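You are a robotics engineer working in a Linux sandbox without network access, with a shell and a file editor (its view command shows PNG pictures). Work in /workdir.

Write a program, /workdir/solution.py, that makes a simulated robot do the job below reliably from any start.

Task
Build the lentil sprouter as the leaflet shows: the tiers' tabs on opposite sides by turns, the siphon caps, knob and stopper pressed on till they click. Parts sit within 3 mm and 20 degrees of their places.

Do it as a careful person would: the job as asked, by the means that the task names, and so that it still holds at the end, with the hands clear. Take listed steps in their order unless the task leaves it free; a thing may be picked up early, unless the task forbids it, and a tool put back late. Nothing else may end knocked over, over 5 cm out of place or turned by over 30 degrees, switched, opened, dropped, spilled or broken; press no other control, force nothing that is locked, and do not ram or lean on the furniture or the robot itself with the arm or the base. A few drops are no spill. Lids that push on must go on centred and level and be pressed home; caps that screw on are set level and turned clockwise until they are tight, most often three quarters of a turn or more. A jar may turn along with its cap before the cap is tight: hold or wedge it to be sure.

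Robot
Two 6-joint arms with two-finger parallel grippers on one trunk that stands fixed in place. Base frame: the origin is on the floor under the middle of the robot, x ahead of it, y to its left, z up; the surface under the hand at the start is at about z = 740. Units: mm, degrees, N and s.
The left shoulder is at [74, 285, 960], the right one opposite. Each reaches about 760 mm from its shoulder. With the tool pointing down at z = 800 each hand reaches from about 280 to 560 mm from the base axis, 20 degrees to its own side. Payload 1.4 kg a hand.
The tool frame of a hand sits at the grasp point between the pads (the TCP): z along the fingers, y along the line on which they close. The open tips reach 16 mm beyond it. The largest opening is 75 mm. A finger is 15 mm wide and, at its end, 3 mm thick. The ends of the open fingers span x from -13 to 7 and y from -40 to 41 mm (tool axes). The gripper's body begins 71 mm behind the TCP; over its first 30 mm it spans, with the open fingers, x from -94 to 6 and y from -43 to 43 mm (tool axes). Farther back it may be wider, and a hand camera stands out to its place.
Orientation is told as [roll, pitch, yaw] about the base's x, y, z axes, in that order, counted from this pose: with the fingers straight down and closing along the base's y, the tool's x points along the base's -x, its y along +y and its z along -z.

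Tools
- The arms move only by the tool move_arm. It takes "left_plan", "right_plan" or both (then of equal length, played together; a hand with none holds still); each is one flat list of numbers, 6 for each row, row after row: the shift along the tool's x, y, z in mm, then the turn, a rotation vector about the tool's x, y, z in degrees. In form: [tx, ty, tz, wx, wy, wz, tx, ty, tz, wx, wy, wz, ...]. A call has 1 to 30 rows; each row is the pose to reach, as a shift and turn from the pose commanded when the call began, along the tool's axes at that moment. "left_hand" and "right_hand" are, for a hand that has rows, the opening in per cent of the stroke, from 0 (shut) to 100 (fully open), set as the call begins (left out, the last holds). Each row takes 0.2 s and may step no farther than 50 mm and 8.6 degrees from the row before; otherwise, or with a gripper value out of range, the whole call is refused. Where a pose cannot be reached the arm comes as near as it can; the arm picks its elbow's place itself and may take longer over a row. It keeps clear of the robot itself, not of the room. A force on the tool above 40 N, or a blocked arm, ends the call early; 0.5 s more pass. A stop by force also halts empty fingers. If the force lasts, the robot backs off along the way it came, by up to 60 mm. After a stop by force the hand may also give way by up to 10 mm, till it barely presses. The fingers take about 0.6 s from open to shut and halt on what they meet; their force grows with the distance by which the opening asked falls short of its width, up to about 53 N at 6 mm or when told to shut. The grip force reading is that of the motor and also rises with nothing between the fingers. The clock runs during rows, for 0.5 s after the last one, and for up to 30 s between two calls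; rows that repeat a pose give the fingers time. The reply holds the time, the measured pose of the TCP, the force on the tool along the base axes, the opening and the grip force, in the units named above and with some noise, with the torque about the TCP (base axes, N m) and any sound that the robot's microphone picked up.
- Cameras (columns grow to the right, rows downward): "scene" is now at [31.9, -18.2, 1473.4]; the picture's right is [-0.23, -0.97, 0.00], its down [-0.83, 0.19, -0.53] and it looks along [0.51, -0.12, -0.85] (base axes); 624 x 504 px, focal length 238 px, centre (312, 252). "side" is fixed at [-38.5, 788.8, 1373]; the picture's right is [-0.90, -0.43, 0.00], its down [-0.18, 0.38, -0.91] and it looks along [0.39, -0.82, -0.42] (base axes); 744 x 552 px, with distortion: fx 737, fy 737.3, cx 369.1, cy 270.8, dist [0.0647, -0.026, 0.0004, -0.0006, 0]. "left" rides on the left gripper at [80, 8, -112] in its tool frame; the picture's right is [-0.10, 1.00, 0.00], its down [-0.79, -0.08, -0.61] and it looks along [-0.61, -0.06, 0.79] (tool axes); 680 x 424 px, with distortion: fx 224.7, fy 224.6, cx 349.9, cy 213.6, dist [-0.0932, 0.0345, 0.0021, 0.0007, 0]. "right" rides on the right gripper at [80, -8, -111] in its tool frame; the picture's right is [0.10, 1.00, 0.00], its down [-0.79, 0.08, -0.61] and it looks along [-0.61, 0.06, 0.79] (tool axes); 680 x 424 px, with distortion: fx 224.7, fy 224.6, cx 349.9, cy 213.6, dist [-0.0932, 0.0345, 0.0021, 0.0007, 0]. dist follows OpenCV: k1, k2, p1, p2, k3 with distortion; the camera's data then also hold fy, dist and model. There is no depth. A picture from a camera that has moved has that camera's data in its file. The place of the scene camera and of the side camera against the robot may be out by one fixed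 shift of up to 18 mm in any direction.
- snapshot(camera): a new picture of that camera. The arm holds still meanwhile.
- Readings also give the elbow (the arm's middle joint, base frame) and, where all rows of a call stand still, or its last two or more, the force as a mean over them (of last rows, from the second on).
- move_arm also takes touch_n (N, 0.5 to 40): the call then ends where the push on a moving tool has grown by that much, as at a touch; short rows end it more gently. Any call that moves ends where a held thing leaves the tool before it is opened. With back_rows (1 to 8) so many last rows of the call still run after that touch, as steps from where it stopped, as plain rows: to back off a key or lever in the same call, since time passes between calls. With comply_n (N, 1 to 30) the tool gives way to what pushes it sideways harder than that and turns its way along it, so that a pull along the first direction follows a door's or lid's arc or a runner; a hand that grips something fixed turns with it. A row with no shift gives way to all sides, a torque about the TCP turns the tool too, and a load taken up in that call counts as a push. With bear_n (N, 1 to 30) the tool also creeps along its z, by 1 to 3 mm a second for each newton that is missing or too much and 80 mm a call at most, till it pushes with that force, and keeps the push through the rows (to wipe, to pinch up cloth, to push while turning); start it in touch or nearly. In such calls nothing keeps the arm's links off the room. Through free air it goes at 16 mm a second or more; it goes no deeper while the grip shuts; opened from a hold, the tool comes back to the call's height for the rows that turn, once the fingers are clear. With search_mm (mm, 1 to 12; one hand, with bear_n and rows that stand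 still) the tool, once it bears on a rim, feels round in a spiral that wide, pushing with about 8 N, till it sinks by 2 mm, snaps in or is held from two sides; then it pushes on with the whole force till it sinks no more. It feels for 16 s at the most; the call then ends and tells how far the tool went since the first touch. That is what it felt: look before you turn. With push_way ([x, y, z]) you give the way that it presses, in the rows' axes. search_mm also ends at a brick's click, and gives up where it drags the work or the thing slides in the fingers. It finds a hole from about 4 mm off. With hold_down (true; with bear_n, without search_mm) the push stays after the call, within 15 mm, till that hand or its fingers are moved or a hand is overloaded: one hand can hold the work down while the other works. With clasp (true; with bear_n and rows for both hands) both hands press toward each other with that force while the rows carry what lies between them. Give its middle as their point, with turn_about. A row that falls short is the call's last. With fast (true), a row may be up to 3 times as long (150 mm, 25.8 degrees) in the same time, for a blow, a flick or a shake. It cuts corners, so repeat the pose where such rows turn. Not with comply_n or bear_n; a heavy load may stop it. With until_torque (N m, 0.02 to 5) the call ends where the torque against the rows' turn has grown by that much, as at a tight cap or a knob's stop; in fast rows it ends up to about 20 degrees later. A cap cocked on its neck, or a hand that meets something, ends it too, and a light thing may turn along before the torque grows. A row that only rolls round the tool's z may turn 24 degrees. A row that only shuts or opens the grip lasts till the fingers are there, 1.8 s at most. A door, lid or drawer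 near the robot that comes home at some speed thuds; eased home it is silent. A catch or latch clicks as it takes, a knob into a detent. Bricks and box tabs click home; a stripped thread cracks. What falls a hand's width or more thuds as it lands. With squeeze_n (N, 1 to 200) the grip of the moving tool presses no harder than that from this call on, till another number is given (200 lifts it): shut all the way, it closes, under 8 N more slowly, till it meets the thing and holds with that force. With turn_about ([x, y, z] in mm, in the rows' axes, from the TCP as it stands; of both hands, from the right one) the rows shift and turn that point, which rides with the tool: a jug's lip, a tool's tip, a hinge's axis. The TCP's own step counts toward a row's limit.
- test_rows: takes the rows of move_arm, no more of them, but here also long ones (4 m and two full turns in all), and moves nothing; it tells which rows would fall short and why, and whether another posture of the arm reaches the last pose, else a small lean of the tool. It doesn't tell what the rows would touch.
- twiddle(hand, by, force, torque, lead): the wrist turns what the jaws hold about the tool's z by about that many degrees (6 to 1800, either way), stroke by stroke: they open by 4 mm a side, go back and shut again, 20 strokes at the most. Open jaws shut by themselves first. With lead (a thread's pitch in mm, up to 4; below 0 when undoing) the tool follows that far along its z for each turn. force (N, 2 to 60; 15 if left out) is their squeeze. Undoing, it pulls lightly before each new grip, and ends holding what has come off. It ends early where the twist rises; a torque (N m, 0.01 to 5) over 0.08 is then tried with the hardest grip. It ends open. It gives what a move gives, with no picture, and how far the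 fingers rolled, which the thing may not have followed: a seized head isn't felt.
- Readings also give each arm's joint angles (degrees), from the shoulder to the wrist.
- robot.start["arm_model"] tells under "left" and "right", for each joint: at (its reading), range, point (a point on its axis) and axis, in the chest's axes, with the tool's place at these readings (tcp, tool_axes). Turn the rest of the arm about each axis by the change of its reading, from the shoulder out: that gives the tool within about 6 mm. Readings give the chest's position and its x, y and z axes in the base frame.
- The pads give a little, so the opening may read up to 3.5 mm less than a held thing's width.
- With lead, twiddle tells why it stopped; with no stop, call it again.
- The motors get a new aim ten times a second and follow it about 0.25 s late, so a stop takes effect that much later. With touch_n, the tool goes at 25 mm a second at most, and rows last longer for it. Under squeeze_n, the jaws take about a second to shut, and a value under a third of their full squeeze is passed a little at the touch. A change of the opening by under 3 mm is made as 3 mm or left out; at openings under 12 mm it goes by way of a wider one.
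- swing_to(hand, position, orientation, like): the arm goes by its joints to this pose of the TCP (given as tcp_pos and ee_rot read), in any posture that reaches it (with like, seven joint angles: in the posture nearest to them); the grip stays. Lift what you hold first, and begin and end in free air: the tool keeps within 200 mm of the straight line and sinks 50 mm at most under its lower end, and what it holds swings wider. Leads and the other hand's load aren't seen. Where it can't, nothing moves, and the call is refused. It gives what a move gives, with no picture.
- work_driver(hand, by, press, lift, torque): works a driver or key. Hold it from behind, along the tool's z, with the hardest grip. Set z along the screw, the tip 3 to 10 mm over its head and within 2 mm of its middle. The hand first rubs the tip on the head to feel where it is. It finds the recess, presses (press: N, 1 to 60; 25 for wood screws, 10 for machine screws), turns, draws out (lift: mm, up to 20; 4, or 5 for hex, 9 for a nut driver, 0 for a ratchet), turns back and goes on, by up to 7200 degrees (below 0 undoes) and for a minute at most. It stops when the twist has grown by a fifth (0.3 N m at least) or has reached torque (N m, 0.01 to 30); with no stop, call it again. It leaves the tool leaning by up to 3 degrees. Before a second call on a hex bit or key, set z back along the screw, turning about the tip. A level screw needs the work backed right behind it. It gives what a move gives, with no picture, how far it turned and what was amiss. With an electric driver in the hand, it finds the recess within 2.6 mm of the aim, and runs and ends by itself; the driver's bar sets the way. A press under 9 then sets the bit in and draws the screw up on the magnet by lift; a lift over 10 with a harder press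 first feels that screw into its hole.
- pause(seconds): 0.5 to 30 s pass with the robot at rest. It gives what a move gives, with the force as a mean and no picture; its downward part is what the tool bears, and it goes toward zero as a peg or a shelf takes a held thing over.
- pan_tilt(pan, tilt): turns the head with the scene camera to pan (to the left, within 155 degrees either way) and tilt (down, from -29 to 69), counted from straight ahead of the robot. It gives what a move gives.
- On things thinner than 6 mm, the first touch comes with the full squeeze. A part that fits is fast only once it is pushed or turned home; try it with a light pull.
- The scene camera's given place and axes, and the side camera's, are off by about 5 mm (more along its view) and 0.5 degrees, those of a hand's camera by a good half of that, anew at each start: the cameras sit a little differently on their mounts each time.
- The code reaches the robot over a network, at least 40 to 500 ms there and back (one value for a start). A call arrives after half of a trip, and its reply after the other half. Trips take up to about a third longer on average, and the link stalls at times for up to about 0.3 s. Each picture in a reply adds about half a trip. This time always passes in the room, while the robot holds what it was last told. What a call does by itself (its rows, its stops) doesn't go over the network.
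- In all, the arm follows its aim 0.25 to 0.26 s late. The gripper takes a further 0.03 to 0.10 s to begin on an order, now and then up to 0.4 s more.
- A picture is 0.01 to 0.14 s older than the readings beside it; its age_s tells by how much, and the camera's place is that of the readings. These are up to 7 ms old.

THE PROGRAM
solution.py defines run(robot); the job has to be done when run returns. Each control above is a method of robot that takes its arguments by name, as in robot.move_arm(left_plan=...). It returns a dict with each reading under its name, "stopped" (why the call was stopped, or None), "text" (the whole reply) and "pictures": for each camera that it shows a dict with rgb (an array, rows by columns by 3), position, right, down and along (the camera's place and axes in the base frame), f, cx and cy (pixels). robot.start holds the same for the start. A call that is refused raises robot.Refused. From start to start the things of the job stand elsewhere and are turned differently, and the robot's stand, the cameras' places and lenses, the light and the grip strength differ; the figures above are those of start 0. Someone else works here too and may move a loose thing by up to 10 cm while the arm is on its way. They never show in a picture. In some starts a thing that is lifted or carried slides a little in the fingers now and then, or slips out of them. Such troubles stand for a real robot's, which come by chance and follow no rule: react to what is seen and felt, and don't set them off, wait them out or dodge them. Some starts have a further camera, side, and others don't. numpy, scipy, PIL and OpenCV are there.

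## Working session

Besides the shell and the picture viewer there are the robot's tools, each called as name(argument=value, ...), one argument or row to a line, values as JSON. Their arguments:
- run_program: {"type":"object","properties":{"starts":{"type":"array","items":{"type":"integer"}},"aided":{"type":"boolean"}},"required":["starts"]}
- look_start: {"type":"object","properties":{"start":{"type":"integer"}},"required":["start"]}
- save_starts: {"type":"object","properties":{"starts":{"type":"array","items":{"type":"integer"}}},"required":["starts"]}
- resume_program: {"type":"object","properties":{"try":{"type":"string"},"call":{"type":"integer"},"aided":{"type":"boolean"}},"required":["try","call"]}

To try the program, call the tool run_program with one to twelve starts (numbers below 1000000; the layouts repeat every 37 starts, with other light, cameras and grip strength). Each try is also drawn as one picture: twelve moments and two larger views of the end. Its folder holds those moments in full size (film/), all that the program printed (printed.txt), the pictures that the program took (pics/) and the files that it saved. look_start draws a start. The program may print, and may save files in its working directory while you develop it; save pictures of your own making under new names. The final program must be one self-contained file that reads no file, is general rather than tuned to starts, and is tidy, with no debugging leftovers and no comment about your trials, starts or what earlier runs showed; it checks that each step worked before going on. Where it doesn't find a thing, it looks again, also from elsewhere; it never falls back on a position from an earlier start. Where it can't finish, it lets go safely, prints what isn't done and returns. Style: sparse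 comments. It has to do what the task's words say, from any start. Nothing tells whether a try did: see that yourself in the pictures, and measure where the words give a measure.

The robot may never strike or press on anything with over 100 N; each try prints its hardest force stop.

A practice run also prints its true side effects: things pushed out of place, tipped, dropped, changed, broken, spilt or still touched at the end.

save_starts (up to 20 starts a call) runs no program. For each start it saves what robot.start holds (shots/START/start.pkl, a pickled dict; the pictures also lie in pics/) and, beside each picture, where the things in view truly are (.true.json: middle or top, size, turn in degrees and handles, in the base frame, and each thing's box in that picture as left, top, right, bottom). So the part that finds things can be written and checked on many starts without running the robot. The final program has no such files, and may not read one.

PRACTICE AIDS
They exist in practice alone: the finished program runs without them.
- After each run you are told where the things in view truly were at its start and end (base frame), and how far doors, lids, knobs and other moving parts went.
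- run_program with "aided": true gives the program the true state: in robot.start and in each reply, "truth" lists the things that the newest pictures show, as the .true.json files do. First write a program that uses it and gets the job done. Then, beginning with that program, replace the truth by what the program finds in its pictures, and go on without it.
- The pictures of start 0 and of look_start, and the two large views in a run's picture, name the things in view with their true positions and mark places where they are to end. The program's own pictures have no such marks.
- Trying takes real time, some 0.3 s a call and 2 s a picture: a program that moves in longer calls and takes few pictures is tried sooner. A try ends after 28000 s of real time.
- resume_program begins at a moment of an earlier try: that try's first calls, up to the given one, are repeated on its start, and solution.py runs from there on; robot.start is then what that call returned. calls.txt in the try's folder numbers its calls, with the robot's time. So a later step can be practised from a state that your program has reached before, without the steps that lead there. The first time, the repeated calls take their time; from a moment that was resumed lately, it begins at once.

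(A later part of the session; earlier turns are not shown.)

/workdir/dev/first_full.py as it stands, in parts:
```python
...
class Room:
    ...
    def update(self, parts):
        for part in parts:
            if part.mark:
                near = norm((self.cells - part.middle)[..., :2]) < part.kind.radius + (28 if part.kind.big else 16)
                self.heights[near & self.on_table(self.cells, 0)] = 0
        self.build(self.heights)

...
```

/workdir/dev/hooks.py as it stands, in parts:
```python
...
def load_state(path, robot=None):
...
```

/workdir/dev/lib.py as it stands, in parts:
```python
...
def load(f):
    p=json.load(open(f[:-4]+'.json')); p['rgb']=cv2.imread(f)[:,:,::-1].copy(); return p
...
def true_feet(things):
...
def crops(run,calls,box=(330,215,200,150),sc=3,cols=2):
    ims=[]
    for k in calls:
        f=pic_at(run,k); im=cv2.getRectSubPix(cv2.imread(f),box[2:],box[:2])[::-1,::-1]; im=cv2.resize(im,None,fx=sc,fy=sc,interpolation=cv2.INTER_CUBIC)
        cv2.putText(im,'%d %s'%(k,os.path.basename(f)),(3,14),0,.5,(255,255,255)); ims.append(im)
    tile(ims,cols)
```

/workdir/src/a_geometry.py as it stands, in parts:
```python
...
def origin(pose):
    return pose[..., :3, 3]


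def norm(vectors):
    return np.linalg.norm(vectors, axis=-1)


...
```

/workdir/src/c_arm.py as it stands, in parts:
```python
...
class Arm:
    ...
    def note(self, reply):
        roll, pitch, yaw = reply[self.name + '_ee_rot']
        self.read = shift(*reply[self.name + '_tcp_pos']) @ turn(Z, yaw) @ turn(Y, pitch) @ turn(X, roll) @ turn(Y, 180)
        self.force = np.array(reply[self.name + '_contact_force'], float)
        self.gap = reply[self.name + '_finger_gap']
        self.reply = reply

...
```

run_program(
  starts=[0,1,2,5],
  aided=true,
)

```text
start 0: the program ran to its end; ended at 527 s after 385 calls; force stops 0; side effects: none; picture: runs/025_start0/film.png
truly, at the start (base frame, mm): sprouter catch bowl middle [579.0, -189.0, 765.0], turned -89.0 degrees; green sprouting tier middle [611.0, -360.0, 761.0], turned -9.0 degrees; yellow sprouting tier middle [421.0, 60.0, 761.0], turned 37.0 degrees; orange sprouting tier middle [596.0, -20.0, 761.0], turned 43.0 degrees; sprouter lid middle [411.0, -418.0, 752.0], turned 179.0 degrees; siphon cap middle [459.0, -108.0, 749.0], turned -150.0 degrees; siphon cap middle [442.0, -198.0, 751.0], turned -67.0 degrees; siphon cap middle [413.0, -152.0, 749.0], turned 29.0 degrees; wooden lid knob middle [353.0, -78.0, 754.0], turned -6.0 degrees; filler stopper middle [425.0, -259.0, 752.0], turned 23.0 degrees; vent cap middle [378.0, 188.0, 748.0], turned -89.0 degrees; stuffer crosshead middle [472.0, 250.0, 751.0], turned -85.0 degrees; wing nut middle [381.0, 328.0, 750.0], turned -59.0 degrees; hand wheel middle [568.0, 186.0, 752.0], turned -89.0 degrees; wing nut middle [380.0, 413.0, 750.0], turned -119.0 degrees; stuffer piston middle [612.0, 282.0, 822.0], turned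 -149.0 degrees
truly, at the end (base frame, mm): sprouter catch bowl middle [579.0, -189.0, 765.0], turned -89.0 degrees; green sprouting tier middle [580.0, -199.0, 805.0], turned -87.0 degrees; yellow sprouting tier middle [578.0, -178.0, 841.0], turned 91.0 degrees; orange sprouting tier middle [596.0, -20.0, 761.0], turned 43.0 degrees; sprouter lid middle [411.0, -418.0, 752.0], turned 179.0 degrees; siphon cap middle [393.0, -171.0, 749.0], turned -40.0 degrees; siphon cap middle [580.0, -213.0, 805.0], turned -116.0 degrees; siphon cap middle [562.0, -164.0, 841.0], turned 150.0 degrees; wooden lid knob middle [353.0, -78.0, 754.0], turned -6.0 degrees; filler stopper middle [425.0, -259.0, 752.0], turned 23.0 degrees; wing nut middle [380.0, 413.0, 750.0], turned -119.0 degrees; wing nut middle [381.0, 328.0, 750.0], turned -59.0 degrees; stuffing nozzle middle [410.0, 514.0, 751.0], turned -89.0 degrees; vent cap middle [378.0, 188.0, 748.0], turned -89.0 degrees
Trouble: the siphon cap is not clicked on.
Trouble: the siphon cap is not to be found.
Trouble: the siphon cap is not to be found.
solution.py:1342: RuntimeWarning: invalid value encountered in arcsin
  lean = -np.degrees(np.arcsin(ways[:, 2, 0]))
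Trouble: neither hand can take the siphon cap.
Trouble: neither hand can take the siphon cap.
Trouble: neither hand can take the siphon cap.
Not done: pressing a cap into the yellow tier, stacking the orange tier, pressing a cap into the orange tier, putting the lid on, pressing the knob on, pressing the stopper on.
calls 385 time 526.6 cpu 54

start 1: the program ran to its end; ended at 534 s after 456 calls; force stops 0; side effects: none; picture: runs/025_start1/film.png
truly, at the start (base frame, mm): sprouter catch bowl middle [543.0, 176.0, 765.0], turned -44.0 degrees; green sprouting tier middle [687.0, 77.0, 761.0], turned 36.0 degrees; yellow sprouting tier middle [266.0, 249.0, 761.0], turned -96.0 degrees; orange sprouting tier middle [433.0, 318.0, 761.0], turned 51.0 degrees; sprouter lid middle [577.0, -106.0, 752.0], turned 67.0 degrees; siphon cap middle [400.0, 149.0, 749.0], turned 26.0 degrees; siphon cap middle [564.0, 37.0, 751.0], turned -45.0 degrees; siphon cap middle [424.0, 82.0, 749.0], turned 67.0 degrees; wooden lid knob middle [437.0, -30.0, 754.0], turned -25.0 degrees; filler stopper middle [377.0, 46.0, 752.0], turned 62.0 degrees; hand wheel middle [270.0, 433.0, 752.0], turned -44.0 degrees; stuffer crosshead middle [157.0, 410.0, 751.0], turned -40.0 degrees; stuffer piston middle [234.0, 532.0, 822.0], turned -104.0 degrees; leaflet middle [716.0, 354.0, 873.0], turned -44.0 degrees; wing nut middle [37.0, 402.0, 750.0], turned -14.0 degrees
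truly, at the end (base frame, mm): sprouter catch bowl middle [543.0, 175.0, 765.0], turned -44.0 degrees; green sprouting tier middle [551.0, 169.0, 805.0], turned -40.0 degrees; yellow sprouting tier middle [537.0, 182.0, 841.0], turned 139.0 degrees; orange sprouting tier middle [552.0, 169.0, 877.0], turned -42.0 degrees; sprouter lid middle [544.0, 177.0, 904.0], turned -43.0 degrees; wooden lid knob middle [544.0, 177.0, 916.0], turned -118.0 degrees; filler stopper middle [570.0, 153.0, 915.0], turned -1.0 degrees; hand wheel middle [270.0, 433.0, 752.0], turned -44.0 degrees; stuffer piston middle [234.0, 532.0, 822.0], turned -104.0 degrees; stuffer crosshead middle [157.0, 410.0, 751.0], turned -40.0 degrees; wing nut middle [37.0, 402.0, 750.0], turned -14.0 degrees; stuffer stand middle [92.0, 615.0, 824.0], turned -44.0 degrees; stuffing nozzle middle [-73.0, 553.0, 751.0], turned -44.0 degrees; leaflet middle [264.0, 793.0, 873.0], turned -44.0 degrees
Trouble: there is no free way for the hand.
Trouble: there is no free way for the hand.
Trouble: there is no free way for the hand.
Trouble: there is no free way for the hand.
Trouble: there is no free way for the hand.
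Trouble: there is no free way for the hand.
The sprouter is built.
calls 456 time 533.9 cpu 41

start 2: the program ran to its end; ended at 641 s after 482 calls; force stops 0; side effects: none; picture: runs/025_start2/film.png
truly, at the start (base frame, mm): sprouter catch bowl middle [649.0, -189.0, 765.0], turned -89.0 degrees; green sprouting tier middle [682.0, -360.0, 761.0], turned -9.0 degrees; yellow sprouting tier middle [497.0, 58.0, 761.0], turned 58.0 degrees; orange sprouting tier middle [675.0, -11.0, 761.0], turned 6.0 degrees; sprouter lid middle [507.0, -381.0, 752.0], turned -69.0 degrees; siphon cap middle [463.0, -172.0, 749.0], turned -164.0 degrees; siphon cap middle [582.0, -272.0, 751.0], turned -109.0 degrees; siphon cap middle [453.0, -244.0, 749.0], turned -149.0 degrees; wooden lid knob middle [400.0, -151.0, 754.0], turned -168.0 degrees; filler stopper middle [428.0, -279.0, 752.0], turned 11.0 degrees; vent cap middle [449.0, 188.0, 748.0], turned -89.0 degrees; wing nut middle [452.0, 328.0, 750.0], turned -59.0 degrees; stuffer crosshead middle [543.0, 250.0, 751.0], turned -85.0 degrees
truly, at the end (base frame, mm): sprouter catch bowl middle [581.0, -157.0, 765.0], turned -88.0 degrees; green sprouting tier middle [582.0, -168.0, 805.0], turned -90.0 degrees; yellow sprouting tier middle [583.0, -148.0, 841.0], turned 88.0 degrees; orange sprouting tier middle [584.0, -169.0, 877.0], turned -87.0 degrees; sprouter lid middle [584.0, -159.0, 904.0], turned -90.0 degrees; siphon cap middle [583.0, -134.0, 841.0], turned 101.0 degrees; siphon cap middle [584.0, -183.0, 877.0], turned -9.0 degrees; wooden lid knob middle [584.0, -159.0, 916.0], turned -77.0 degrees; filler stopper middle [584.0, -194.0, 915.0], turned 101.0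 degrees; wing nut middle [451.0, 413.0, 750.0], turned -119.0 degrees; wing nut middle [452.0, 328.0, 750.0], turned -59.0 degrees; stuffing nozzle middle [480.0, 514.0, 751.0], turned -89.0 degrees
Trouble: there is no free way for the hand.
The sprouter is built.
calls 482 time 641.1 cpu 47

start 5: the program ran to its end; ended at 558 s after 396 calls; force stops 0; side effects: none; picture: runs/025_start5/film.png
truly, at the start (base frame, mm): sprouter catch bowl middle [508.0, -189.0, 765.0], turned -89.0 degrees; green sprouting tier middle [540.0, -360.0, 761.0], turned -9.0 degrees; yellow sprouting tier middle [322.0, 30.0, 761.0], turned -65.0 degrees; orange sprouting tier middle [535.0, -17.0, 761.0], turned 11.0 degrees; sprouter lid middle [366.0, -381.0, 752.0], turned -69.0 degrees; siphon cap middle [387.0, -86.0, 749.0], turned 9.0 degrees; siphon cap middle [322.0, -203.0, 749.0], turned 152.0 degrees; siphon cap middle [361.0, -145.0, 751.0], turned -108.0 degrees; wooden lid knob middle [297.0, -242.0, 754.0], turned -26.0 degrees; filler stopper middle [282.0, -133.0, 752.0], turned -68.0 degrees; vent cap middle [307.0, 188.0, 748.0], turned -89.0 degrees; stuffer crosshead middle [402.0, 250.0, 751.0], turned -85.0 degrees; hand wheel middle [497.0, 186.0, 752.0], turned -89.0 degrees; wing nut middle [310.0, 328.0, 750.0], turned -59.0 degrees; stuffer piston middle [541.0, 282.0, 822.0], turned -149.0 degrees
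truly, at the end (base frame, mm): sprouter catch bowl middle [508.0, -189.0, 765.0], turned -89.0 degrees; green sprouting tier middle [509.0, -200.0, 805.0], turned -91.0 degrees; yellow sprouting tier middle [510.0, -180.0, 841.0], turned 88.0 degrees; orange sprouting tier middle [511.0, -201.0, 877.0], turned -90.0 degrees; sprouter lid middle [512.0, -191.0, 904.0], turned -90.0 degrees; siphon cap middle [510.0, -215.0, 877.0], turned 41.0 degrees; siphon cap middle [511.0, -166.0, 841.0], turned 29.0 degrees; siphon cap middle [509.0, -214.0, 805.0], turned 51.0 degrees; wooden lid knob middle [512.0, -191.0, 916.0], turned 94.0 degrees; filler stopper middle [512.0, -226.0, 915.0], turned -149.0 degrees; wing nut middle [309.0, 413.0, 750.0], turned -119.0 degrees; stuffing nozzle middle [339.0, 514.0, 751.0], turned -89.0 degrees; wing nut middle [310.0, 328.0, 750.0], turned -59.0 degrees; vent cap middle [307.0, 188.0, 748.0], turned -89.0 degrees; piston seal middle [401.0, 640.0, 745.0], turned -89.0 degrees; stuffer crosshead middle [402.0, 250.0, 751.0], turned -85.0 degrees
Trouble: there is no free way for the hand.
Trouble: there is no free way for the hand.
Trouble: there is no free way for the hand.
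The sprouter is built.
calls 396 time 557.7 cpu 35
```

```bash
cd /workdir; for s in 5 2; do grep -e TRUTH runs/025_start$s/out.txt | grep -e tier -e 'sprouter lid' -e bowl | awk '{print $1,$4,$5,$6,$7,$8,$9,$10,$11,$12}' | awk '{k=$0; sub(/^[0-9]+ /,"",k); if(!(k in s)){s[k]=1; print}}' | cut -c1-70 | sed 's/sprouting tier//'; done; grep -h -e TROUBLE -e 'NOT ADM' runs/025_start{1,2,5}/out.txt | cut -c1-230 | awk '!s[substr($0,12,60)]++' | head -30
```

```text
53 sprouter catch bowl [ 508. -189. 765.] yaw -89.0
53 green  [ 509.17 -189. 805. ] yaw
99 yellow  [320.46 37.91 797. ] yaw -63.0
106 yellow  [344. 43.17 761. ] yaw -179.0
136 green  [ 509.17 -190. 805. ] yaw
136 yellow  [ 509.48 -189.99 841. ] yaw
248 orange  [ 511.17 -190. 877. ] yaw
328 orange  [ 511. -191. 877.] yaw -90.0
328 sprouter lid [ 511. -192. 904.] yaw -92.0 tilt
360 sprouter lid [ 511. -192. 904.] yaw -91.0 tilt
393 sprouter lid [ 512. -191. 904.] yaw -90.0 tilt
43 sprouter catch bowl [ 580. -157. 766.] yaw -88.0
46 sprouter catch bowl [ 580. -157. 765.] yaw -88.0
79 green  [ 581.83 -157. 805. ] yaw
137 green  [ 580.83 -158. 805. ] yaw
166 green  [ 581. -158. 805.] yaw -90.0
166 yellow  [ 582.65 -157.99 841. ] yaw
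276 orange  [ 583. -158.34 877. ] yaw
303 yellow  [ 582.65 -158.99 841. ] yaw
303 orange  [ 582.48 -159.01 877. ] yaw
415 sprouter lid [ 583. -160. 904.] yaw -90.0 tilt
444 sprouter lid [ 584. -159. 904.] yaw -90.0 tilt
194  245.4 TROUBLE there is no free way for the hand 
197  247.6 NOT ADMITTED left hand would fall short: row 4, 5 (row 4: joint 6 at its end (1 is at the shoulder); short by 29.0 mm and 142.0 degrees; another posture of the arm reaches the last pose)
198  247.6 NOT ADMITTED left hand would fall short: row 4, 5, 6, 7, 8, 9 (row 4: joint 6 at its end (1 is at the shoulder); short by 29.0 mm and 142.0 degrees; another posture of the arm reaches the last pose)
199  247.6 NOT ADMITTED left hand would fall short: row 7, 8, 9 (row 7: joint 6 at its end (1 is at the shoulder); short by 16.0 mm and 170.0 degrees; another posture of the arm reaches the last pose)
206  250.0 NOT ADMITTED left hand would fall short: row 8, 9 (row 8: joint 6 at its end (1 is at the shoulder); short by 14.0 mm and 174.0 degrees; another posture of the arm reaches the last pose)
443  527.8 NOT ADMITTED left hand would fall short: row 4 (row 4: joint 4 at its end (1 is at the shoulder); short by 28.0 mm and 3.0 degrees; no clear posture reaches the last pose from here; it does with the tool turned by [15.0
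444  527.8 NOT ADMITTED left hand would fall short: row 8 (row 8: joint 4 at its end (1 is at the shoulder); short by 36.0 mm and 4.0 degrees; no clear posture reaches the last pose from here; it does with the tool turned by [15.0
447  527.8 NOT ADMITTED left hand would fall short: row 3, 4, 5, 6, 7, 8 (row 3: joint 4 at its end (1 is at the shoulder); short by 10.0 mm and 1.0 degrees; no clear posture reaches the last pose from here; it does with the tool 
 93  127.3 NOT ADMITTED right hand would fall short: row 8, 9, 10, 11, 12, 13 (row 8: joint 4 at its end (1 is at the shoulder); short by 43.0 mm and 276.0 degrees; another posture of the arm reaches the last pose)
 95  127.3 NOT ADMITTED right hand would fall short: row 8, 9 (row 8: joint 4 at its end (1 is at the shoulder); short by 56.0 mm and 291.0 degrees; another posture of the arm reaches the last pose)
 96  127.3 NOT ADMITTED right hand would fall short: row 7, 8, 9 (row 7: joint 4 at its end (1 is at the shoulder); short by 25.0 mm and 320.0 degrees; another posture of the arm reaches the last pose)
 96  139.8 NOT ADMITTED right hand would fall short: row 4, 5, 6, 7, 8, 9 (row 4: joint 6 at its end (1 is at the shoulder); short by 36.0 mm and 139.0 degrees; another posture of the arm reaches the last pose)
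 98  139.8 NOT ADMITTED right hand would fall short: row 4, 5 (row 4: joint 6 at its end (1 is at the shoulder); short by 35.0 mm and 139.0 degrees; another posture of the arm reaches the last pose)
```

```bash
cd /workdir; grep -e poke -e pushed -e 'in place' -e entry -e held -e nested -e 'pressed top' -e DONE runs/025_start0/out.txt | cut -c1-130; for s in 1 2 5; do echo; grep -e poke -e pushed -e 'in place' -e 'pressed top'  runs/025_start$s/out.txt | awk '{ if($3=="poke") printf "p%s ",$NF; else if($3=="pushed") printf "%s ",$4; else printf "(%s) ",$NF}'; done
```

```text
 23   28.5 DONE finding the parts
 26   40.5 DONE placing the bowl
 43   63.5   held green tier Fit shown 0.74 q 0.92 [-0.66  1.21  2.18] [ 0.38 -0.77]
 48   70.7 poke [0. 0. 0.] [ 0.13  0.16 -5.17]
 53   79.5 nested [ 0.35 -1.38 -0.32] tilt [0.52 0.71] q 0.87 yaw -88.6 of -89.0
 54   79.5 DONE stacking the green tier
 74  107.5   held siphon cap Fit shown 0.28 q 0.91 [-0.03  0.07  0.47] []
 74  107.5 entry None
 80  117.0 poke [0. 0. 0.] [ -0.12   0.34 -18.66]
 82  119.5 pushed True [ -0.39   0.88 -19.86]
 86  122.8 in place 0.85
 86  122.8 DONE pressing a cap into the green tier
109  151.2   held yellow tier Fit shown 0.79 q 0.96 [-1.02 -1.18  1.3 ] [-0.12 -1.04]
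114  158.5 poke [0. 0. 0.] [-0.1   0.88 -4.85]
119  165.4 nested [-0.26  0.61  0.71] tilt [-0.13  0.55] q 1.00 yaw 92.4 of 91.4
120  165.4 DONE stacking the yellow tier
136  188.8   held siphon cap Fit shown 0.35 q 0.96 [ 0.31 -0.93 -5.98] []
164  229.3   held siphon cap Fit shown 0.28 q 1.00 [ 0.2   0.03 -0.45] []
164  229.3 entry [ 0.06 -0.07  0.  ]
169  237.5 poke [0. 0. 0.] [ -0.4    0.51 -21.04]
182  249.6 pushed False [ -0.33  -0.69 -24.85]
205  275.0 pressed top False [ 0.04 -0.89 -3.2 ]
208  276.9 in place 0.55
361  475.2   held siphon cap Fit shown 0.28 q 1.00 [-0.11 -0.27  0.05] []

p-6.37] p-18.92] True (0.98) p-6.52] p-17.23] True (0.99) p-5.61] p-0.76] p-19.83] True (1.00) p-6.68] p-7.54] p-12.62] True (1.00) p] True (1.00) 
p-6.19] p-17.73] True (0.81) p-6.42] p-19.03] True (0.95) p] p] p-18.01] True (1.00) p-6.22] p] True (1.00) p-7.93] True (1.00) 
p] p-17.84] True (1.00) p-4.03] p-20.03] True (0.63) p-6.81] p-17.77] True (1.00) p-6.34] p-12.65] True (1.00) p-7.91] True (1.00) 
```

```bash
cd /workdir; awk '$1>=160 && $1<=212' runs/025_start0/out.txt | grep -v -e sight -e look -e '   push' | sed -e 's/play right//' -e "s/None//g" -e 's/\[\]//' -e 's/err \[[^]]*\]//' | cut -c1-170 | head -64; cd dev; python - <<'E'
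exec(open('lib.py').read())
import re
ks=[int(l.split()[0]) for l in open('../runs/025_start0/out.txt') if ' look ' in l and 160<=int(l.split()[0] if l.split()[0].isdigit() else 0)<=212]
print(ks); crops('025_start0',ks[:6],cols=3)
E
```

```text
160  227.3    14 {} -> [ 571.81 -166.62  893.78]  F [-0.5 -0.7  1. ] gap 16.9   ["right joints allow a turn about the tool's z of: [110.0, -120.0]"]
162  227.3 travel right [ 563.57 -164.39  893.89] [15.85 49.65 52.69 55.06 92.94  2.71] cost 76 33
163  229.3    4 {} -> [ 562.59 -164.5   892.04]  F [2.1 0.2 0.2] gap 16.8   ["right joints allow a turn about the tool's z of: [110.0, -120.0]"]
164  229.3   held siphon cap Fit shown 0.28 q 1.00 [ 0.2   0.03 -0.45] 
164  229.3     turn yellow tier d 168 strength 0.18 rival 0.08 yaw 133.5 -> 130.6 r 23.9
164  229.3 entry [ 0.06 -0.07  0.  ]
165  230.7    2 {} -> [ 556.55 -168.13  886.52]  F [2.4 0.9 0.5] gap 16.8   ["right joints allow a turn about the tool's z of: [120.0, -120.0]"]
166  231.6    1 {} -> [ 556.82 -169.3   881.81]  F [2.6 0.7 0.6] gap 16.8   ["right joints allow a turn about the tool's z of: [120.0, -120.0]"]
167  232.5    1 {} -> [ 557.84 -167.76  881.05]  F [-2.6  0.3  0. ] gap 16.8   ["right joints allow a turn about the tool's z of: [120.0, -120.0]"]
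168  236.5    15 {'touch_n': 4} -> [ 556.52 -167.67  853.37]  F [-2.1 -1.1  0.2] gap 16.8 stopped in row 15 (right hand): the force on the tool changed by as much as was 
169  237.5    2 {'touch_n': 4} -> [ 556.42 -167.77  852.87]  F [ 0.1 -0.5  0.5] gap 16.8   ["right joints allow a turn about the tool's z of: [120.0, -120.0]"]
169  237.5 poke [0. 0. 0.] [ -0.4    0.51 -21.04]
170  238.3    1 {} -> [ 556.21 -168.85  851.7 ]  F [-0.6 -0.6  6.5] gap 16.8   ["right joints allow a turn about the tool's z of: [120.0, -120.0]"]
171  239.2    1 {} -> [ 556.21 -168.66  851.11]  F [-0.5 -0.5 11. ] gap 16.8   ["right joints allow a turn about the tool's z of: [120.0, -120.0]"]
172  240.1    1 {} -> [ 555.83 -168.64  850.57]  F [ 1.2  0.4 13.2] gap 16.8   ["right joints allow a turn about the tool's z of: [120.0, -120.0]"]
173  240.9    1 {} -> [ 555.72 -169.13  850.1 ]  F [ 0.6  0.6 14.9] gap 16.8   ["right joints allow a turn about the tool's z of: [120.0, -120.0]"]
174  241.8    1 {} -> [ 555.32 -168.83  849.62]  F [ 0.8  1.3 17.6] gap 16.8   ["right joints allow a turn about the tool's z of: [120.0, -120.0]"]
175  242.7    1 {} -> [ 554.62 -168.25  849.03]  F [ 0.6 -0.8 19.6] gap 16.8   ["right joints allow a turn about the tool's z of: [120.0, -120.0]"]
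176  243.7    1 {} -> [ 553.91 -168.16  848.06]  F [-0.7 -1.  20.5] gap 16.9   ["right joints allow a turn about the tool's z of: [120.0, -120.0]"]
177  244.5    1 {} -> [ 552.89 -169.43  846.11]  F [-1.4  0.3 23.1] gap 16.9   ["right joints allow a turn about the tool's z of: [120.0, -120.0]"]
178  245.3    1 {} -> [ 552.18 -170.21  845.35]  F [-1.7 -0.3 25.7] gap 16.9   ["right joints allow a turn about the tool's z of: [120.0, -120.0]"]
179  246.2    1 {} -> [ 551.77 -170.31  844.37]  F [-0.7  1.5 26.7] gap 16.9   ["right joints allow a turn about the tool's z of: [120.0, -120.0]"]
180  247.0    1 {} -> [ 550.76 -170.51  841.22]  F [-0.7  0.2 26.5] gap 16.9   ["right joints allow a turn about the tool's z of: [120.0, -120.0]"]
181  247.9    1 {} -> [ 550.25 -169.66  839.06]  F [-1.3 -0.1 31.1] gap 16.8   ["right joints allow a turn about the tool's z of: [120.0, -120.0]"]
182  249.6    5 {} -> [ 556.35 -169.12  849.04]  F [-2.9  0.3 19.2] gap 16.8   ["right joints allow a turn about the tool's z of: [120.0, -120.0]"]
182  249.6 pushed False [ -0.33  -0.69 -24.85]
183  252.1    4 {'right_hand': 42.666666666666664} -> [ 557.18 -168.43  852.76]  F [ 0.9  0.4 -1.1] gap 31.8   ["right joints allow a turn about the tool's z of: [120.0, 
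184  253.7    5 {} -> [ 553.88 -169.91  877.85]  F [-1.5 -1.4 -1.5] gap 31.8   ["right joints allow a turn about the tool's z of: [120.0, -120.0]"]
185  253.7 travel right [ 554.51 -173.05  896.56] [ 15.09  54.93  41.63  67.57  85.21 -26.94] cost 115 33
186  256.3    8 {'right_hand': 0.0} -> [ 554.57 -173.47  896.58]  F [1.3 0.8 0.4] gap 0.0   ["right joints allow a turn about the tool's z of: [150.0, -90.0]"]
188  257.5    1 {} -> [ 552.27 -173.03  883.65]  F [ 2.4  0.8 -0.4] gap 0.0   ["right joints allow a turn about the tool's z of: [150.0, -90.0]"]
189  260.3    11 {'touch_n': 4} -> [ 554.76 -172.9   866.89]  F [0.6 0.7 3.5] gap 0.0   ["right joints allow a turn about the tool's z of: [150.0, -90.0]"]
190  261.2    1 {} -> [ 554.59 -173.19  866.14]  F [ 1.6 -0.2  8.5] gap 0.0   ["right joints allow a turn about the tool's z of: [150.0, -90.0]"]
191  262.0    1 {} -> [ 554.6  -173.38  865.63]  F [ 0.4  0.  10.5] gap 0.0   ["right joints allow a turn about the tool's z of: [150.0, -90.0]"]
192  262.9    1 {} -> [ 554.49 -173.1   864.84]  F [ 0.9 -0.1 12.3] gap 0.0   ["right joints allow a turn about the tool's z of: [150.0, -90.0]"]
193  263.7    1 {} -> [ 554.39 -173.09  864.36]  F [ 0.1 -0.1 15.2] gap 0.0   ["right joints allow a turn about the tool's z of: [150.0, -90.0]"]
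194  264.6    1 {} -> [ 553.97 -173.1   863.61]  F [-2.1  0.  15.3] gap 0.0   ["right joints allow a turn about the tool's z of: [150.0, -90.0]"]
195  265.5    1 {} -> [ 553.89 -173.3   863.08]  F [-2.5  0.1 18.1] gap 0.0   ["right joints allow a turn about the tool's z of: [150.0, -90.0]"]
196  266.3    1 {} -> [ 554.   -173.87  862.87]  F [-0.3  0.1 21.2] gap 0.0   ["right joints allow a turn about the tool's z of: [150.0, -90.0]"]
197  267.2    1 {} -> [ 552.99 -173.69  862.11]  F [ 0.3  1.1 22.5] gap 0.0   ["right joints allow a turn about the tool's z of: [150.0, -90.0]"]
198  268.1    1 {} -> [ 552.38 -173.69  860.35]  F [-1.1  0.3 23.8] gap 0.0   ["right joints allow a turn about the tool's z of: [150.0, -90.0]"]
199  268.9    1 {} -> [ 552.19 -174.46  859.97]  F [ 0.   0.3 26.9] gap 0.0   ["right joints allow a turn about the tool's z of: [150.0, -90.0]"]
200  269.7    1 {} -> [ 551.56 -173.51  857.74]  F [-0.4 -0.4 28.3] gap 0.0   ["right joints allow a turn about the tool's z of: [150.0, -90.0]"]
201  270.6    1 {} -> [ 550.77 -174.1   854.56]  F [-1.6  0.1 27.1] gap 0.0   ["right joints allow a turn about the tool's z of: [150.0, -90.0]"]
202  271.4    1 {} -> [ 550.78 -174.1   853.35]  F [-1.5 -0.5 32.2] gap 0.0   ["right joints allow a turn about the tool's z of: [150.0, -90.0]"]
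203  272.3    1 {} -> [ 550.18 -173.91  852.76]  F [-0.5 -0.2 35.2] gap 0.0   ["right joints allow a turn about the tool's z of: [150.0, -90.0]"]
204  273.1    1 {} -> [ 550.28 -174.4   852.16]  F [-1.2 -0.1 37.2] gap 0.0   ["right joints allow a turn about the tool's z of: [150.0, -90.0]"]
205  275.0    5 {} -> [ 554.55 -173.94  863.36]  F [-4.1 -0.5 16.1] gap 0.0   ["right joints allow a turn about the tool's z of: [150.0, -90.0]"]
205  275.0 pressed top False [ 0.04 -0.89 -3.2 ]
206  276.9    6 {'right_hand': 42.666666666666664} -> [ 553.39 -175.86  890.88]  F [-2.8  0.7 -0.6] gap 32.0   ["right joints allow a turn about the tool's z of: [150.0, 
207  276.9 TRUTH yellow sprouting tier [ 578.17 -188.    841.  ] yaw 91.0 tilt 0 [820.0, 862.0]
207  276.9 TRUTH siphon cap [ 459. -108.  749.] yaw -150.0 tilt 89 [740.0, 758.0]
207  276.9 TRUTH siphon cap [ 580. -213.  805.] yaw -116.0 tilt 0 [794.0, 816.0]
207  276.9 TRUTH siphon cap [ 562. -164.  841.] yaw 150.0 tilt 0 [830.0, 852.0]
208  276.9 in place 0.55
208  276.9 TROUBLE the siphon cap is not clicked on 
210  279.3    5 {} -> [ 556.66 -176.13  932.54]  F [-0.5 -0.9 -0.5] gap 32.0   ["right joints allow a turn about the tool's z of: [10.0, -90.0]"]
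211  279.3 travel right [ 556.59 -168.48  926.04] [15.61 47.91 48.46 61.14 92.1  -0.03] cost 36 17
212  281.5    7 {} -> [ 553.1  -167.9   923.34]  F [3.  0.4 0.6] gap 32.0   ["right joints allow a turn about the tool's z of: [120.0, -120.0]"]
[161, 164, 187, 208]
```

View /workdir/dev/a.png

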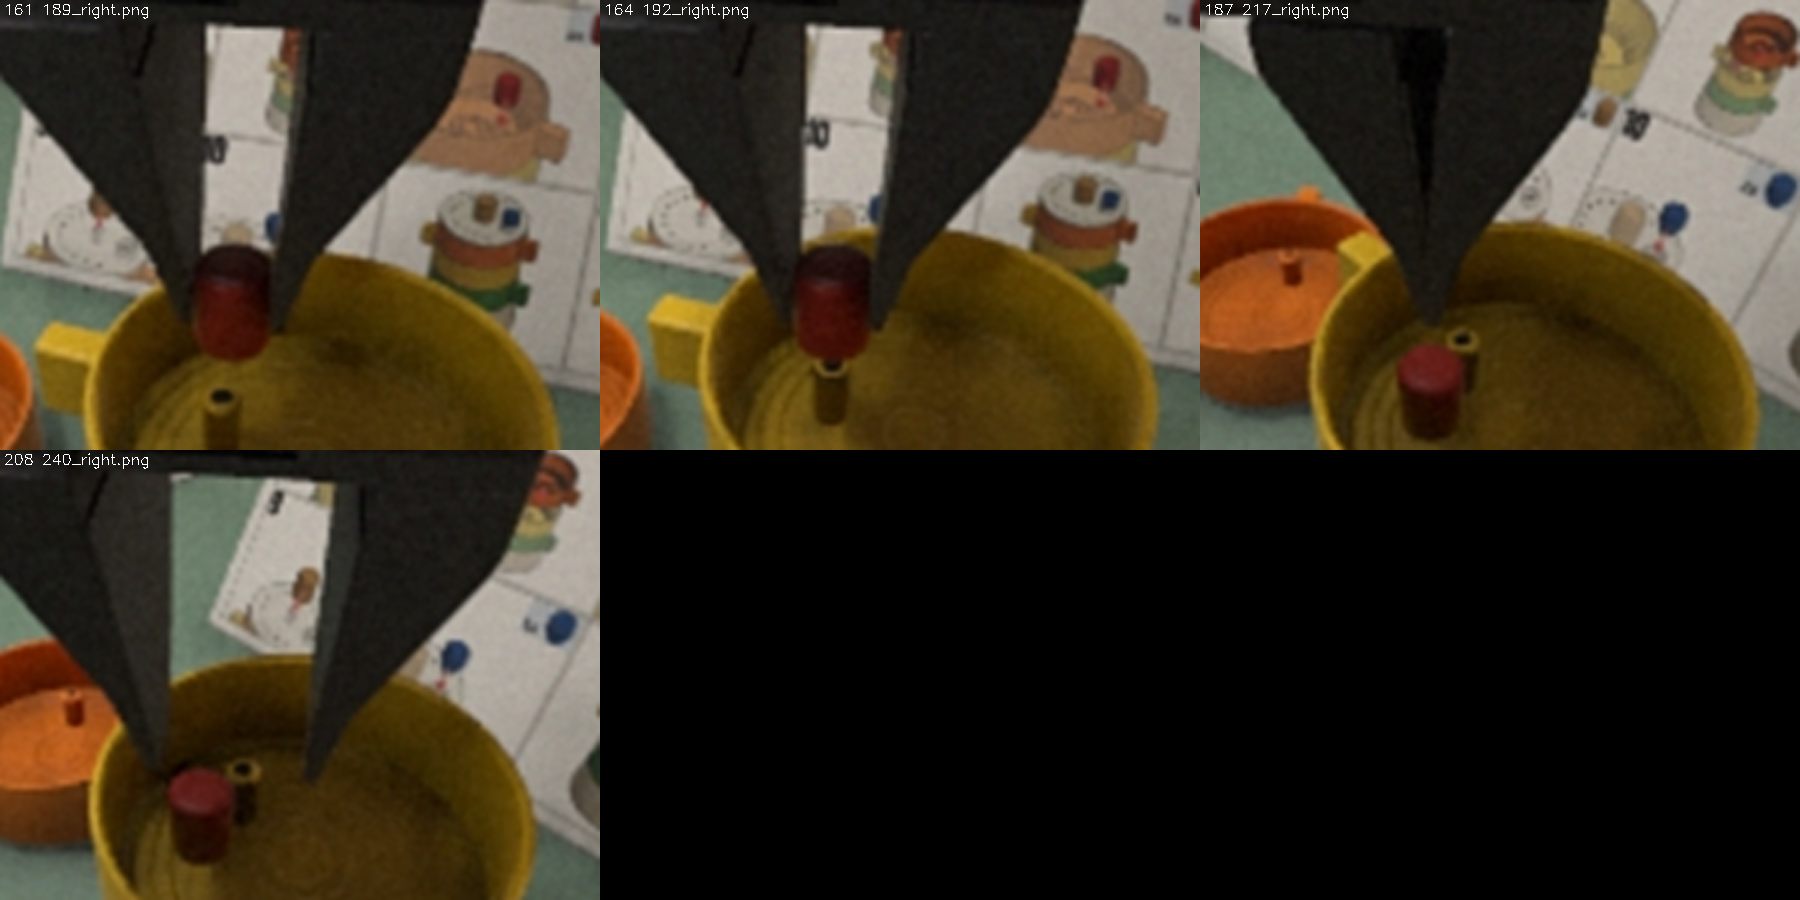

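```bash
cd /workdir/dev; cat > t3.py <<'E'
exec(open('lib.py').read())
for run in sys.argv[1:]:
    d=glob.glob('../runs/'+run)[0]; st,calls=pickle.load(open(d+'/calls.pkl','rb'))
    for f in sorted(glob.glob(d+'/state_*done*')):
        c=load_state(f); k=int(os.path.basename(f)[6:9])
        if len(c.stack)<2: continue
        T={}
        for n,kw,r in calls[:k]:
            if r.get('truth'): T.update(true_feet(r['truth']))
        top=c.stack[-1]; key=top.name.split()[0]
        print(run,k,key,'mine',(top.mark.point-c.bowl.mark.point),'true',T[key][0][0]-T['bowl'][0][0])
E
python t3.py 025_start1 025_start2 025_start5
```

```text
025_start1 55 green mine [ 1.82 -0.3  43.96] true [ 0.34  0.43 44.  ]
025_start1 91 green mine [ 0.83  0.02 43.86] true [-0.66 -0.57 44.  ]
025_start1 124 yellow mine [ 1.01  0.19 80.21] true [ 0.43  0.31 80.  ]
025_start1 180 yellow mine [ 0.68  0.89 80.15] true [-0.45  0.44 80.  ]
025_start1 266 orange mine [  2.78   1.05 116.62] true [  1.57   0.69 116.  ]
025_start1 321 orange mine [  3.26  -0.05 116.79] true [  2.57  -1.31 116.  ]
025_start1 374 lid mine [  3.15   0.74 153.13] true [  3.   1. 152.]
025_start1 407 lid mine [  3.84   1.33 153.01] true [  3.   2. 152.]
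025_start1 441 lid mine [  3.35   1.39 153.02] true [  2.   2. 152.]
025_start2 79 green mine [ 0.11 -0.84 44.11] true [ 1.83 -0.   44.  ]
025_start2 138 green mine [ 0.34 -0.46 44.48] true [ 0.83 -1.   44.  ]
025_start2 166 yellow mine [ 1.53  0.05 80.3 ] true [ 2.65 -0.99 80.  ]
025_start2 242 yellow mine [ 1.67 -0.39 80.61] true [ 2.65 -0.99 80.  ]
025_start2 303 orange mine [  2.39   0.75 117.17] true [  2.48  -2.01 116.  ]
025_start2 384 orange mine [  2.68  -1.18 116.95] true [  2.48  -2.01 116.  ]
025_start2 415 lid mine [ -8.01 -23.42 153.24] true [  3.  -3. 152.]
025_start2 445 lid mine [ -8.38 -21.48 153.2 ] true [  3.  -2. 152.]
025_start2 479 lid mine [ -8.38 -21.45 153.17] true [  3.  -2. 152.]
025_start5 53 green mine [ 1.03 -0.94 43.4 ] true [ 1.17 -0.   44.  ]
025_start5 81 green mine [ 1.11 -0.88 43.3 ] true [ 1.17 -0.   44.  ]
025_start5 136 yellow mine [ 1.5  -0.31 79.8 ] true [ 1.48 -0.99 80.  ]
025_start5 220 yellow mine [ 1.34 -0.92 80.03] true [ 1.48 -0.99 80.  ]
025_start5 248 orange mine [  3.42  -1.69 116.11] true [  3.17  -1.   116.  ]
025_start5 300 orange mine [  1.79  -0.81 116.33] true [  3.17  -1.   116.  ]
025_start5 328 lid mine [  3.33  -0.93 152.71] true [  3.  -3. 152.]
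025_start5 361 lid mine [  1.99  -1.71 152.71] true [  3.  -3. 152.]
025_start5 394 lid mine [  3.03  -1.84 152.82] true [  4.  -2. 152.]
```

```bash
cd /workdir; grep -h -B1 -e MOVED -e LOST runs/025_start{0,1,2,5}/out.txt | grep -v '^--' | cut -c1-120 | head -60; awk '$1>=130 && $1<=162' runs/025_start0/out.txt | grep -e 'sight yellow' -e held -e 'set down' -e choose -e TRUTH.sip| cut -c1-150
```

```text
126  173.2     sight yellow tier  d 299 shown 0.72 q 0.89 [21.97 -0.5   2.8 ]
126  173.2     MOVED yellow tier [24.65 -0.6   3.13]
 71   84.0     sight green tier   d 168 shown 0.84 q 0.76 [-19.47   4.93 -14.8 ]
 71   84.0     MOVED green tier [-19.41   4.84 -15.09]
 71   84.0     sight lid          d 425 shown 1.00 q 0.56 [-23.95  13.8  -12.42]
 71   84.0     MOVED lid [-23.44   3.2  -19.75]
 71   84.0     sight siphon cap   d 269 shown 1.00 q 1.00 [-19.13  10.81  -2.77]
 71   84.0     MOVED siphon cap [-20.86   7.49  -6.72]
 71   84.0     sight knob         d 349 shown 1.00 q 0.79 [-19.24  16.74  -2.54]
 71   84.0     MOVED knob [-21.11  10.06  -7.39]
 71   84.0     sight stopper      d 307 shown 1.00 q 0.85 [-17.66  11.62  -1.26]
 71   84.0     MOVED stopper [-18.61  10.16  -2.59]
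 74   86.2     sight green tier   d 167 shown 0.84 q 0.92 [18.96 -4.87 -0.08]
 74   86.2     MOVED green tier [19.01 -5.03 -0.38]
 74   86.2     sight siphon cap   d 287 shown 1.00 q 1.00 [ 17.19 -11.24  -0.49]
 74   86.2     MOVED siphon cap [ 16.46 -12.94  -2.07]
 74   86.2     sight knob         d 361 shown 1.00 q 0.88 [ 17.2  -17.64  -0.17]
 74   86.2     MOVED knob [ 17.22 -17.64  -0.19]
 74   86.2     sight stopper      d 330 shown 1.00 q 1.00 [17.22 -8.97  1.66]
 74   86.2     MOVED stopper [19.59 -4.79  4.84]
 77   88.3     sight lid          d 397 shown 0.79 q 0.95 [ 23.38 -26.06   1.5 ]
 77   88.3     MOVED lid [ 23.83 -31.51  -1.48]
116  158.6     sight yellow tier  d 270 shown 0.62 q 1.00 [72.33 27.31 -0.08]
116  158.6     MOVED yellow tier [71.98 27.    0.12]
393  530.2     sight orange tier  d 331 shown 0.74 q 0.59 [11.95 20.74  4.48]
393  530.2     MOVED orange tier [18.34 32.53  7.04]
130  176.9     sight yellow tier  d 312 shown 0.51 q 0.47 [-0.71 -0.63  0.75]
136  188.8   held siphon cap Fit shown 0.35 q 0.96 [ 0.31 -0.93 -5.98] []
139  195.0 set down [-0.76  1.8  -6.08]
140  195.0 TRUTH siphon cap [ 459. -108.  749.] yaw -150.0 tilt 89 [740.0, 758.0]
140  195.0 TRUTH siphon cap [ 580. -214.  805.] yaw -116.0 tilt 0 [794.0, 816.0]
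140  195.0 TRUTH siphon cap [ 375. -171.  752.] yaw -102.0 tilt 11 [740.0, 765.0]
143  198.6 TRUTH siphon cap [ 459. -108.  749.] yaw -150.0 tilt 89 [740.0, 758.0]
143  198.6 TRUTH siphon cap [ 580. -214.  805.] yaw -116.0 tilt 0 [794.0, 816.0]
143  198.6 TRUTH siphon cap [ 375. -174.  751.] yaw -102.0 tilt 0 [740.0, 762.0]
147  206.4 choose right siphon cap 282 merit 247 of 371, cost -0 lean 20 [  20.17   31.05  116.36   33.89   72.44 -101.62] [15.7  55.58 50.57 51.52 92
161  227.3     sight yellow tier  d 183 shown 0.77 q 0.96 [-7.7  -0.93 -0.27]
```

```bash
cd /workdir; (awk '$1>=68 && $1<=71' runs/025_start1/out.txt;  awk '$1>=123 && $1<=126' runs/025_start0/out.txt; awk '$1>=391 && $1<=393' runs/025_start2/out.txt) | grep -e play -e travel| cut -c1-170; cd dev; python - <<'E'
exec(open('lib.py').read())
for run,k in (('025_start1',71),('025_start0',126),('025_start2',393)):
    st,calls=pickle.load(open('../runs/%s/calls.pkl'%run,'rb'))
    a=calls[k-2][2]; b=calls[k-1][2]; n=calls[k-1][1]['camera']
    print(list(b.keys())[:8], a[n+'_tcp_pos'], b.get(n+'_tcp_pos'), b['pictures'][n]['age_s'], a['time_s'], b.get('time_s'))
# how far the camera moves between a move's reply and the following snapshot
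c=load_state(glob.glob('../runs/025_start0/state_023*')[0])
for run in ('025_start0','025_start1','025_start2','025_start5'):
    st,calls=pickle.load(open('../runs/%s/calls.pkl'%run,'rb')); D=[]
    for k in range(1,len(calls)):
        if calls[k][0]=='snapshot' and calls[k][1]['camera'] in ('left','right') and calls[k-1][0]=='move_arm':
            arm=c.arms[calls[k][1]['camera']=='left']; arm.note(calls[k-1][2]); D.append((norm(origin(arm.read@arm.mount)-calls[k][2]['pictures'][arm.name]['position']),k+1))
    print(run,len(D),np.median([d[0] for d in D]),[(round(float(a),1),b) for a,b in sorted(D)[-6:]])
crops('025_start0',[126],box=(340,212,680,424),sc=1.3,cols=1); a=cv2.imread('a.png'); crops('025_start2',[393],box=(340,212,680,424),sc=1.3,cols=1); cv2.imwrite('a.png',np.hstack([a,cv2.imread('a.png')]))
E
```

```text
 68   81.3   play left 5 {} -> [548.47  32.65 805.96] err [-4.33 -0.24 -1.36  0.22 -0.51 -0.16] F [-0.4  1.5 -1.1] gap 16.8 None None ["left joints allow a turn about the
 69   81.3 travel left [540.54 167.27 857.53] [-14.12  45.83  67.13  45.01 102.18  34.26] cost 345 33
 70   84.0   play left 10 {} -> [539.78 168.71 857.68] err [ 1.4   0.36 -0.6  -0.3   0.66 -0.47] F [ 1.5 -0.4  0.1] gap 16.8 None None ["left joints allow a turn about th
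124  168.7 travel right [ 400.95 -154.24  797.41] [ 21.86  15.88 148.78 -34.91  85.47  -5.94] cost 76 17
125  173.2   play right 5 {'right_hand': 42.666666666666664} -> [ 400.4  -154.78  798.04] err [-0.05 -0.18 -1.05  0.67 -0.04  0.17] F [0.3 0.1 1.1] gap 31.9 None None ["r
391  529.3   play right 4 {'touch_n': 5.0} -> [ 500.73 -374.48  789.2 ] err [-3.09  0.6  -1.26 -0.19 -0.35 -0.37] F [ 1.  -0.3 -0.2] gap 24.0 None None ["right joints all
392  530.2   play right 1 {'touch_n': 5.0} -> [ 499.54 -375.66  787.59] err [-1.12 -0.47 -0.62 -0.08 -0.35 -0.2 ] F [ 1.  -0.1  0.1] gap 24.0 None None ["right joints all
['stopped', 'text', 'taken', 'truth', 'pictures'] [556.7, 164.8, 865.8] None 0.026 84.0 None
['stopped', 'text', 'taken', 'truth', 'pictures'] [401.4, -154.0, 807.2] None 0.048 173.2 None
['stopped', 'text', 'taken', 'truth', 'pictures'] [502.0, -385.7, 791.9] None 0.034 530.2 None
025_start0 91 0.4621163156102056 [(1.0, 128), (1.0, 287), (1.1, 187), (1.2, 213), (1.3, 35), (1.5, 235)]
025_start1 87 0.7772620048195934 [(1.3, 281), (1.3, 140), (1.3, 324), (1.3, 423), (1.5, 35), (1.6, 327)]
025_start2 97 0.49498883560947526 [(1.0, 216), (1.1, 425), (1.1, 338), (1.1, 11), (1.3, 39), (1.5, 172)]
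025_start5 76 0.45587973707345986 [(0.8, 277), (0.8, 334), (1.0, 287), (1.1, 62), (1.2, 223), (1.3, 237)]
```

View /workdir/dev/a.png

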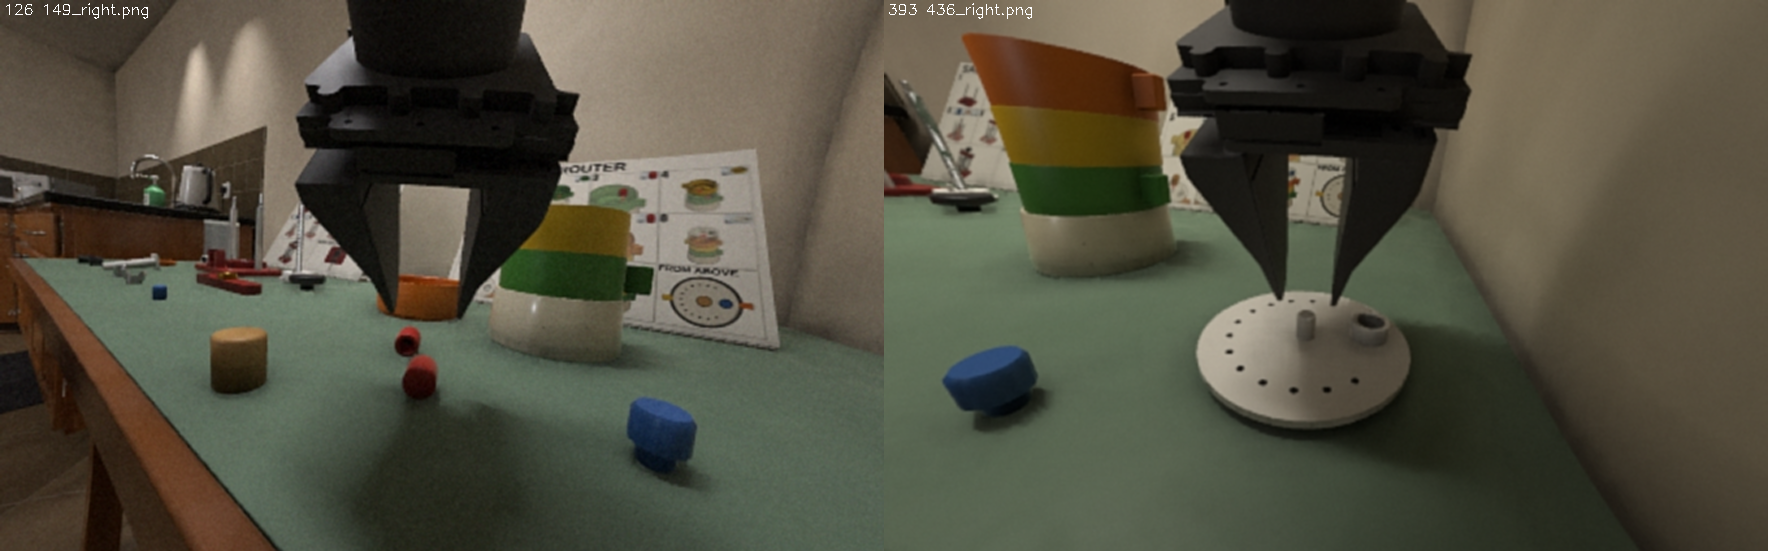

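```bash
cd /workdir; awk '$1>=59 && $1<=77' runs/025_start1/out.txt | grep -e ' look ' -e 'sight' -e grip | awk '$1>=64 || $3=="look"' | cut -c1-200; cd dev;  python - <<'E'
exec(open('lib.py').read())
crops('025_start1',[66,71,74],box=(340,212,680,424),sc=.9,cols=3)
E
```

```text
 61   73.9   look left 2 wobble [ 1.17 -0.55 -0.33  0.09  0.15  0.07] miss [-0.01  0.01  0.04 -0.44 -0.47  2.25]
 63   75.4   look left 2 wobble [ 0.84  0.04  0.01 -0.01  0.09  0.04] miss [ 0.62  0.05 -0.71 -0.26 -0.36  1.7 ]
 66   77.9     sight lid          d 231 shown 1.00 q 0.85 [-0.59 -1.83 -1.8 ]
 66   77.9     sight siphon cap   d 148 shown 1.00 q 1.00 [ 0.73 -1.55 -2.71]
 66   77.9   look left 2 wobble [ 0.89  0.86 -0.41 -0.11  0.1  -0.03] miss [-0.53 -0.03  0.55 -0.08 -0.35  2.14]
 67   79.7 grip siphon cap [ 0.76 -0.13  2.16 -0.31  0.26 -0.13]
 71   84.0     sight green tier   d 168 shown 0.84 q 0.76 [-19.47   4.93 -14.8 ]
 71   84.0     sight lid          d 425 shown 1.00 q 0.56 [-23.95  13.8  -12.42]
 71   84.0     sight siphon cap   d 237 shown 1.00 q 0.33 [  3.18 -52.21   0.03]
 71   84.0     sight siphon cap   d 269 shown 1.00 q 1.00 [-19.13  10.81  -2.77]
 71   84.0     sight knob         d 349 shown 1.00 q 0.79 [-19.24  16.74  -2.54]
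 71   84.0     sight stopper      d 307 shown 1.00 q 0.85 [-17.66  11.62  -1.26]
 71   84.0   look left 5 wobble [ 0.03  0.62 -0.39 -0.09 -0.06 -0.09] miss [ -1.14 -10.86   8.91 -12.33  -2.34  29.    -4.45  -2.85   4.54  -6.42  -1.57   7.28  -0.98  -0.42   0.73]
 74   86.2     sight green tier   d 167 shown 0.84 q 0.92 [18.96 -4.87 -0.08]
 74   86.2     sight siphon cap   d 255 shown 1.00 q 1.00 [-1.    0.44 -0.13]
 74   86.2     sight siphon cap   d 287 shown 1.00 q 1.00 [ 17.19 -11.24  -0.49]
 74   86.2     sight knob         d 361 shown 1.00 q 0.88 [ 17.2  -17.64  -0.17]
 74   86.2     sight stopper      d 330 shown 1.00 q 1.00 [17.22 -8.97  1.66]
 74   86.2   look left 5 wobble [ 0.27  0.24  0.15 -0.04  0.07  0.02] miss [ 0.   -0.04  0.06 -0.99 -0.67  1.21 -1.46 -0.66  2.6   0.04  0.   -0.09  5.09  1.15 -6.94]
 77   88.3     sight green tier   d 168 shown 0.89 q 0.94 [-1.66 -1.13 -0.9 ]
 77   88.3     sight lid          d 397 shown 0.79 q 0.95 [ 23.38 -26.06   1.5 ]
 77   88.3     sight siphon cap   d 238 shown 0.50 q 1.00 [-1.34 -0.81 -0.78]
 77   88.3     sight siphon cap   d 270 shown 1.00 q 1.00 [-1.26 -0.05 -0.21]
 77   88.3     sight knob         d 351 shown 1.00 q 0.85 [-1.72  0.33 -0.2 ]
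 77   88.3     sight stopper      d 309 shown 1.00 q 0.96 [1.08 4.23 2.42]
 77   88.3   look left 6 wobble [ 0.96  0.44 -0.42 -0.04  0.07 -0.  ] miss [-0.1  -0.06  0.04 -0.57  0.04  1.33 -1.65 -1.37  1.63 -0.34 -0.2   0.41 -0.06  0.04 -0.05  5.46  1.99 -4.57]
```

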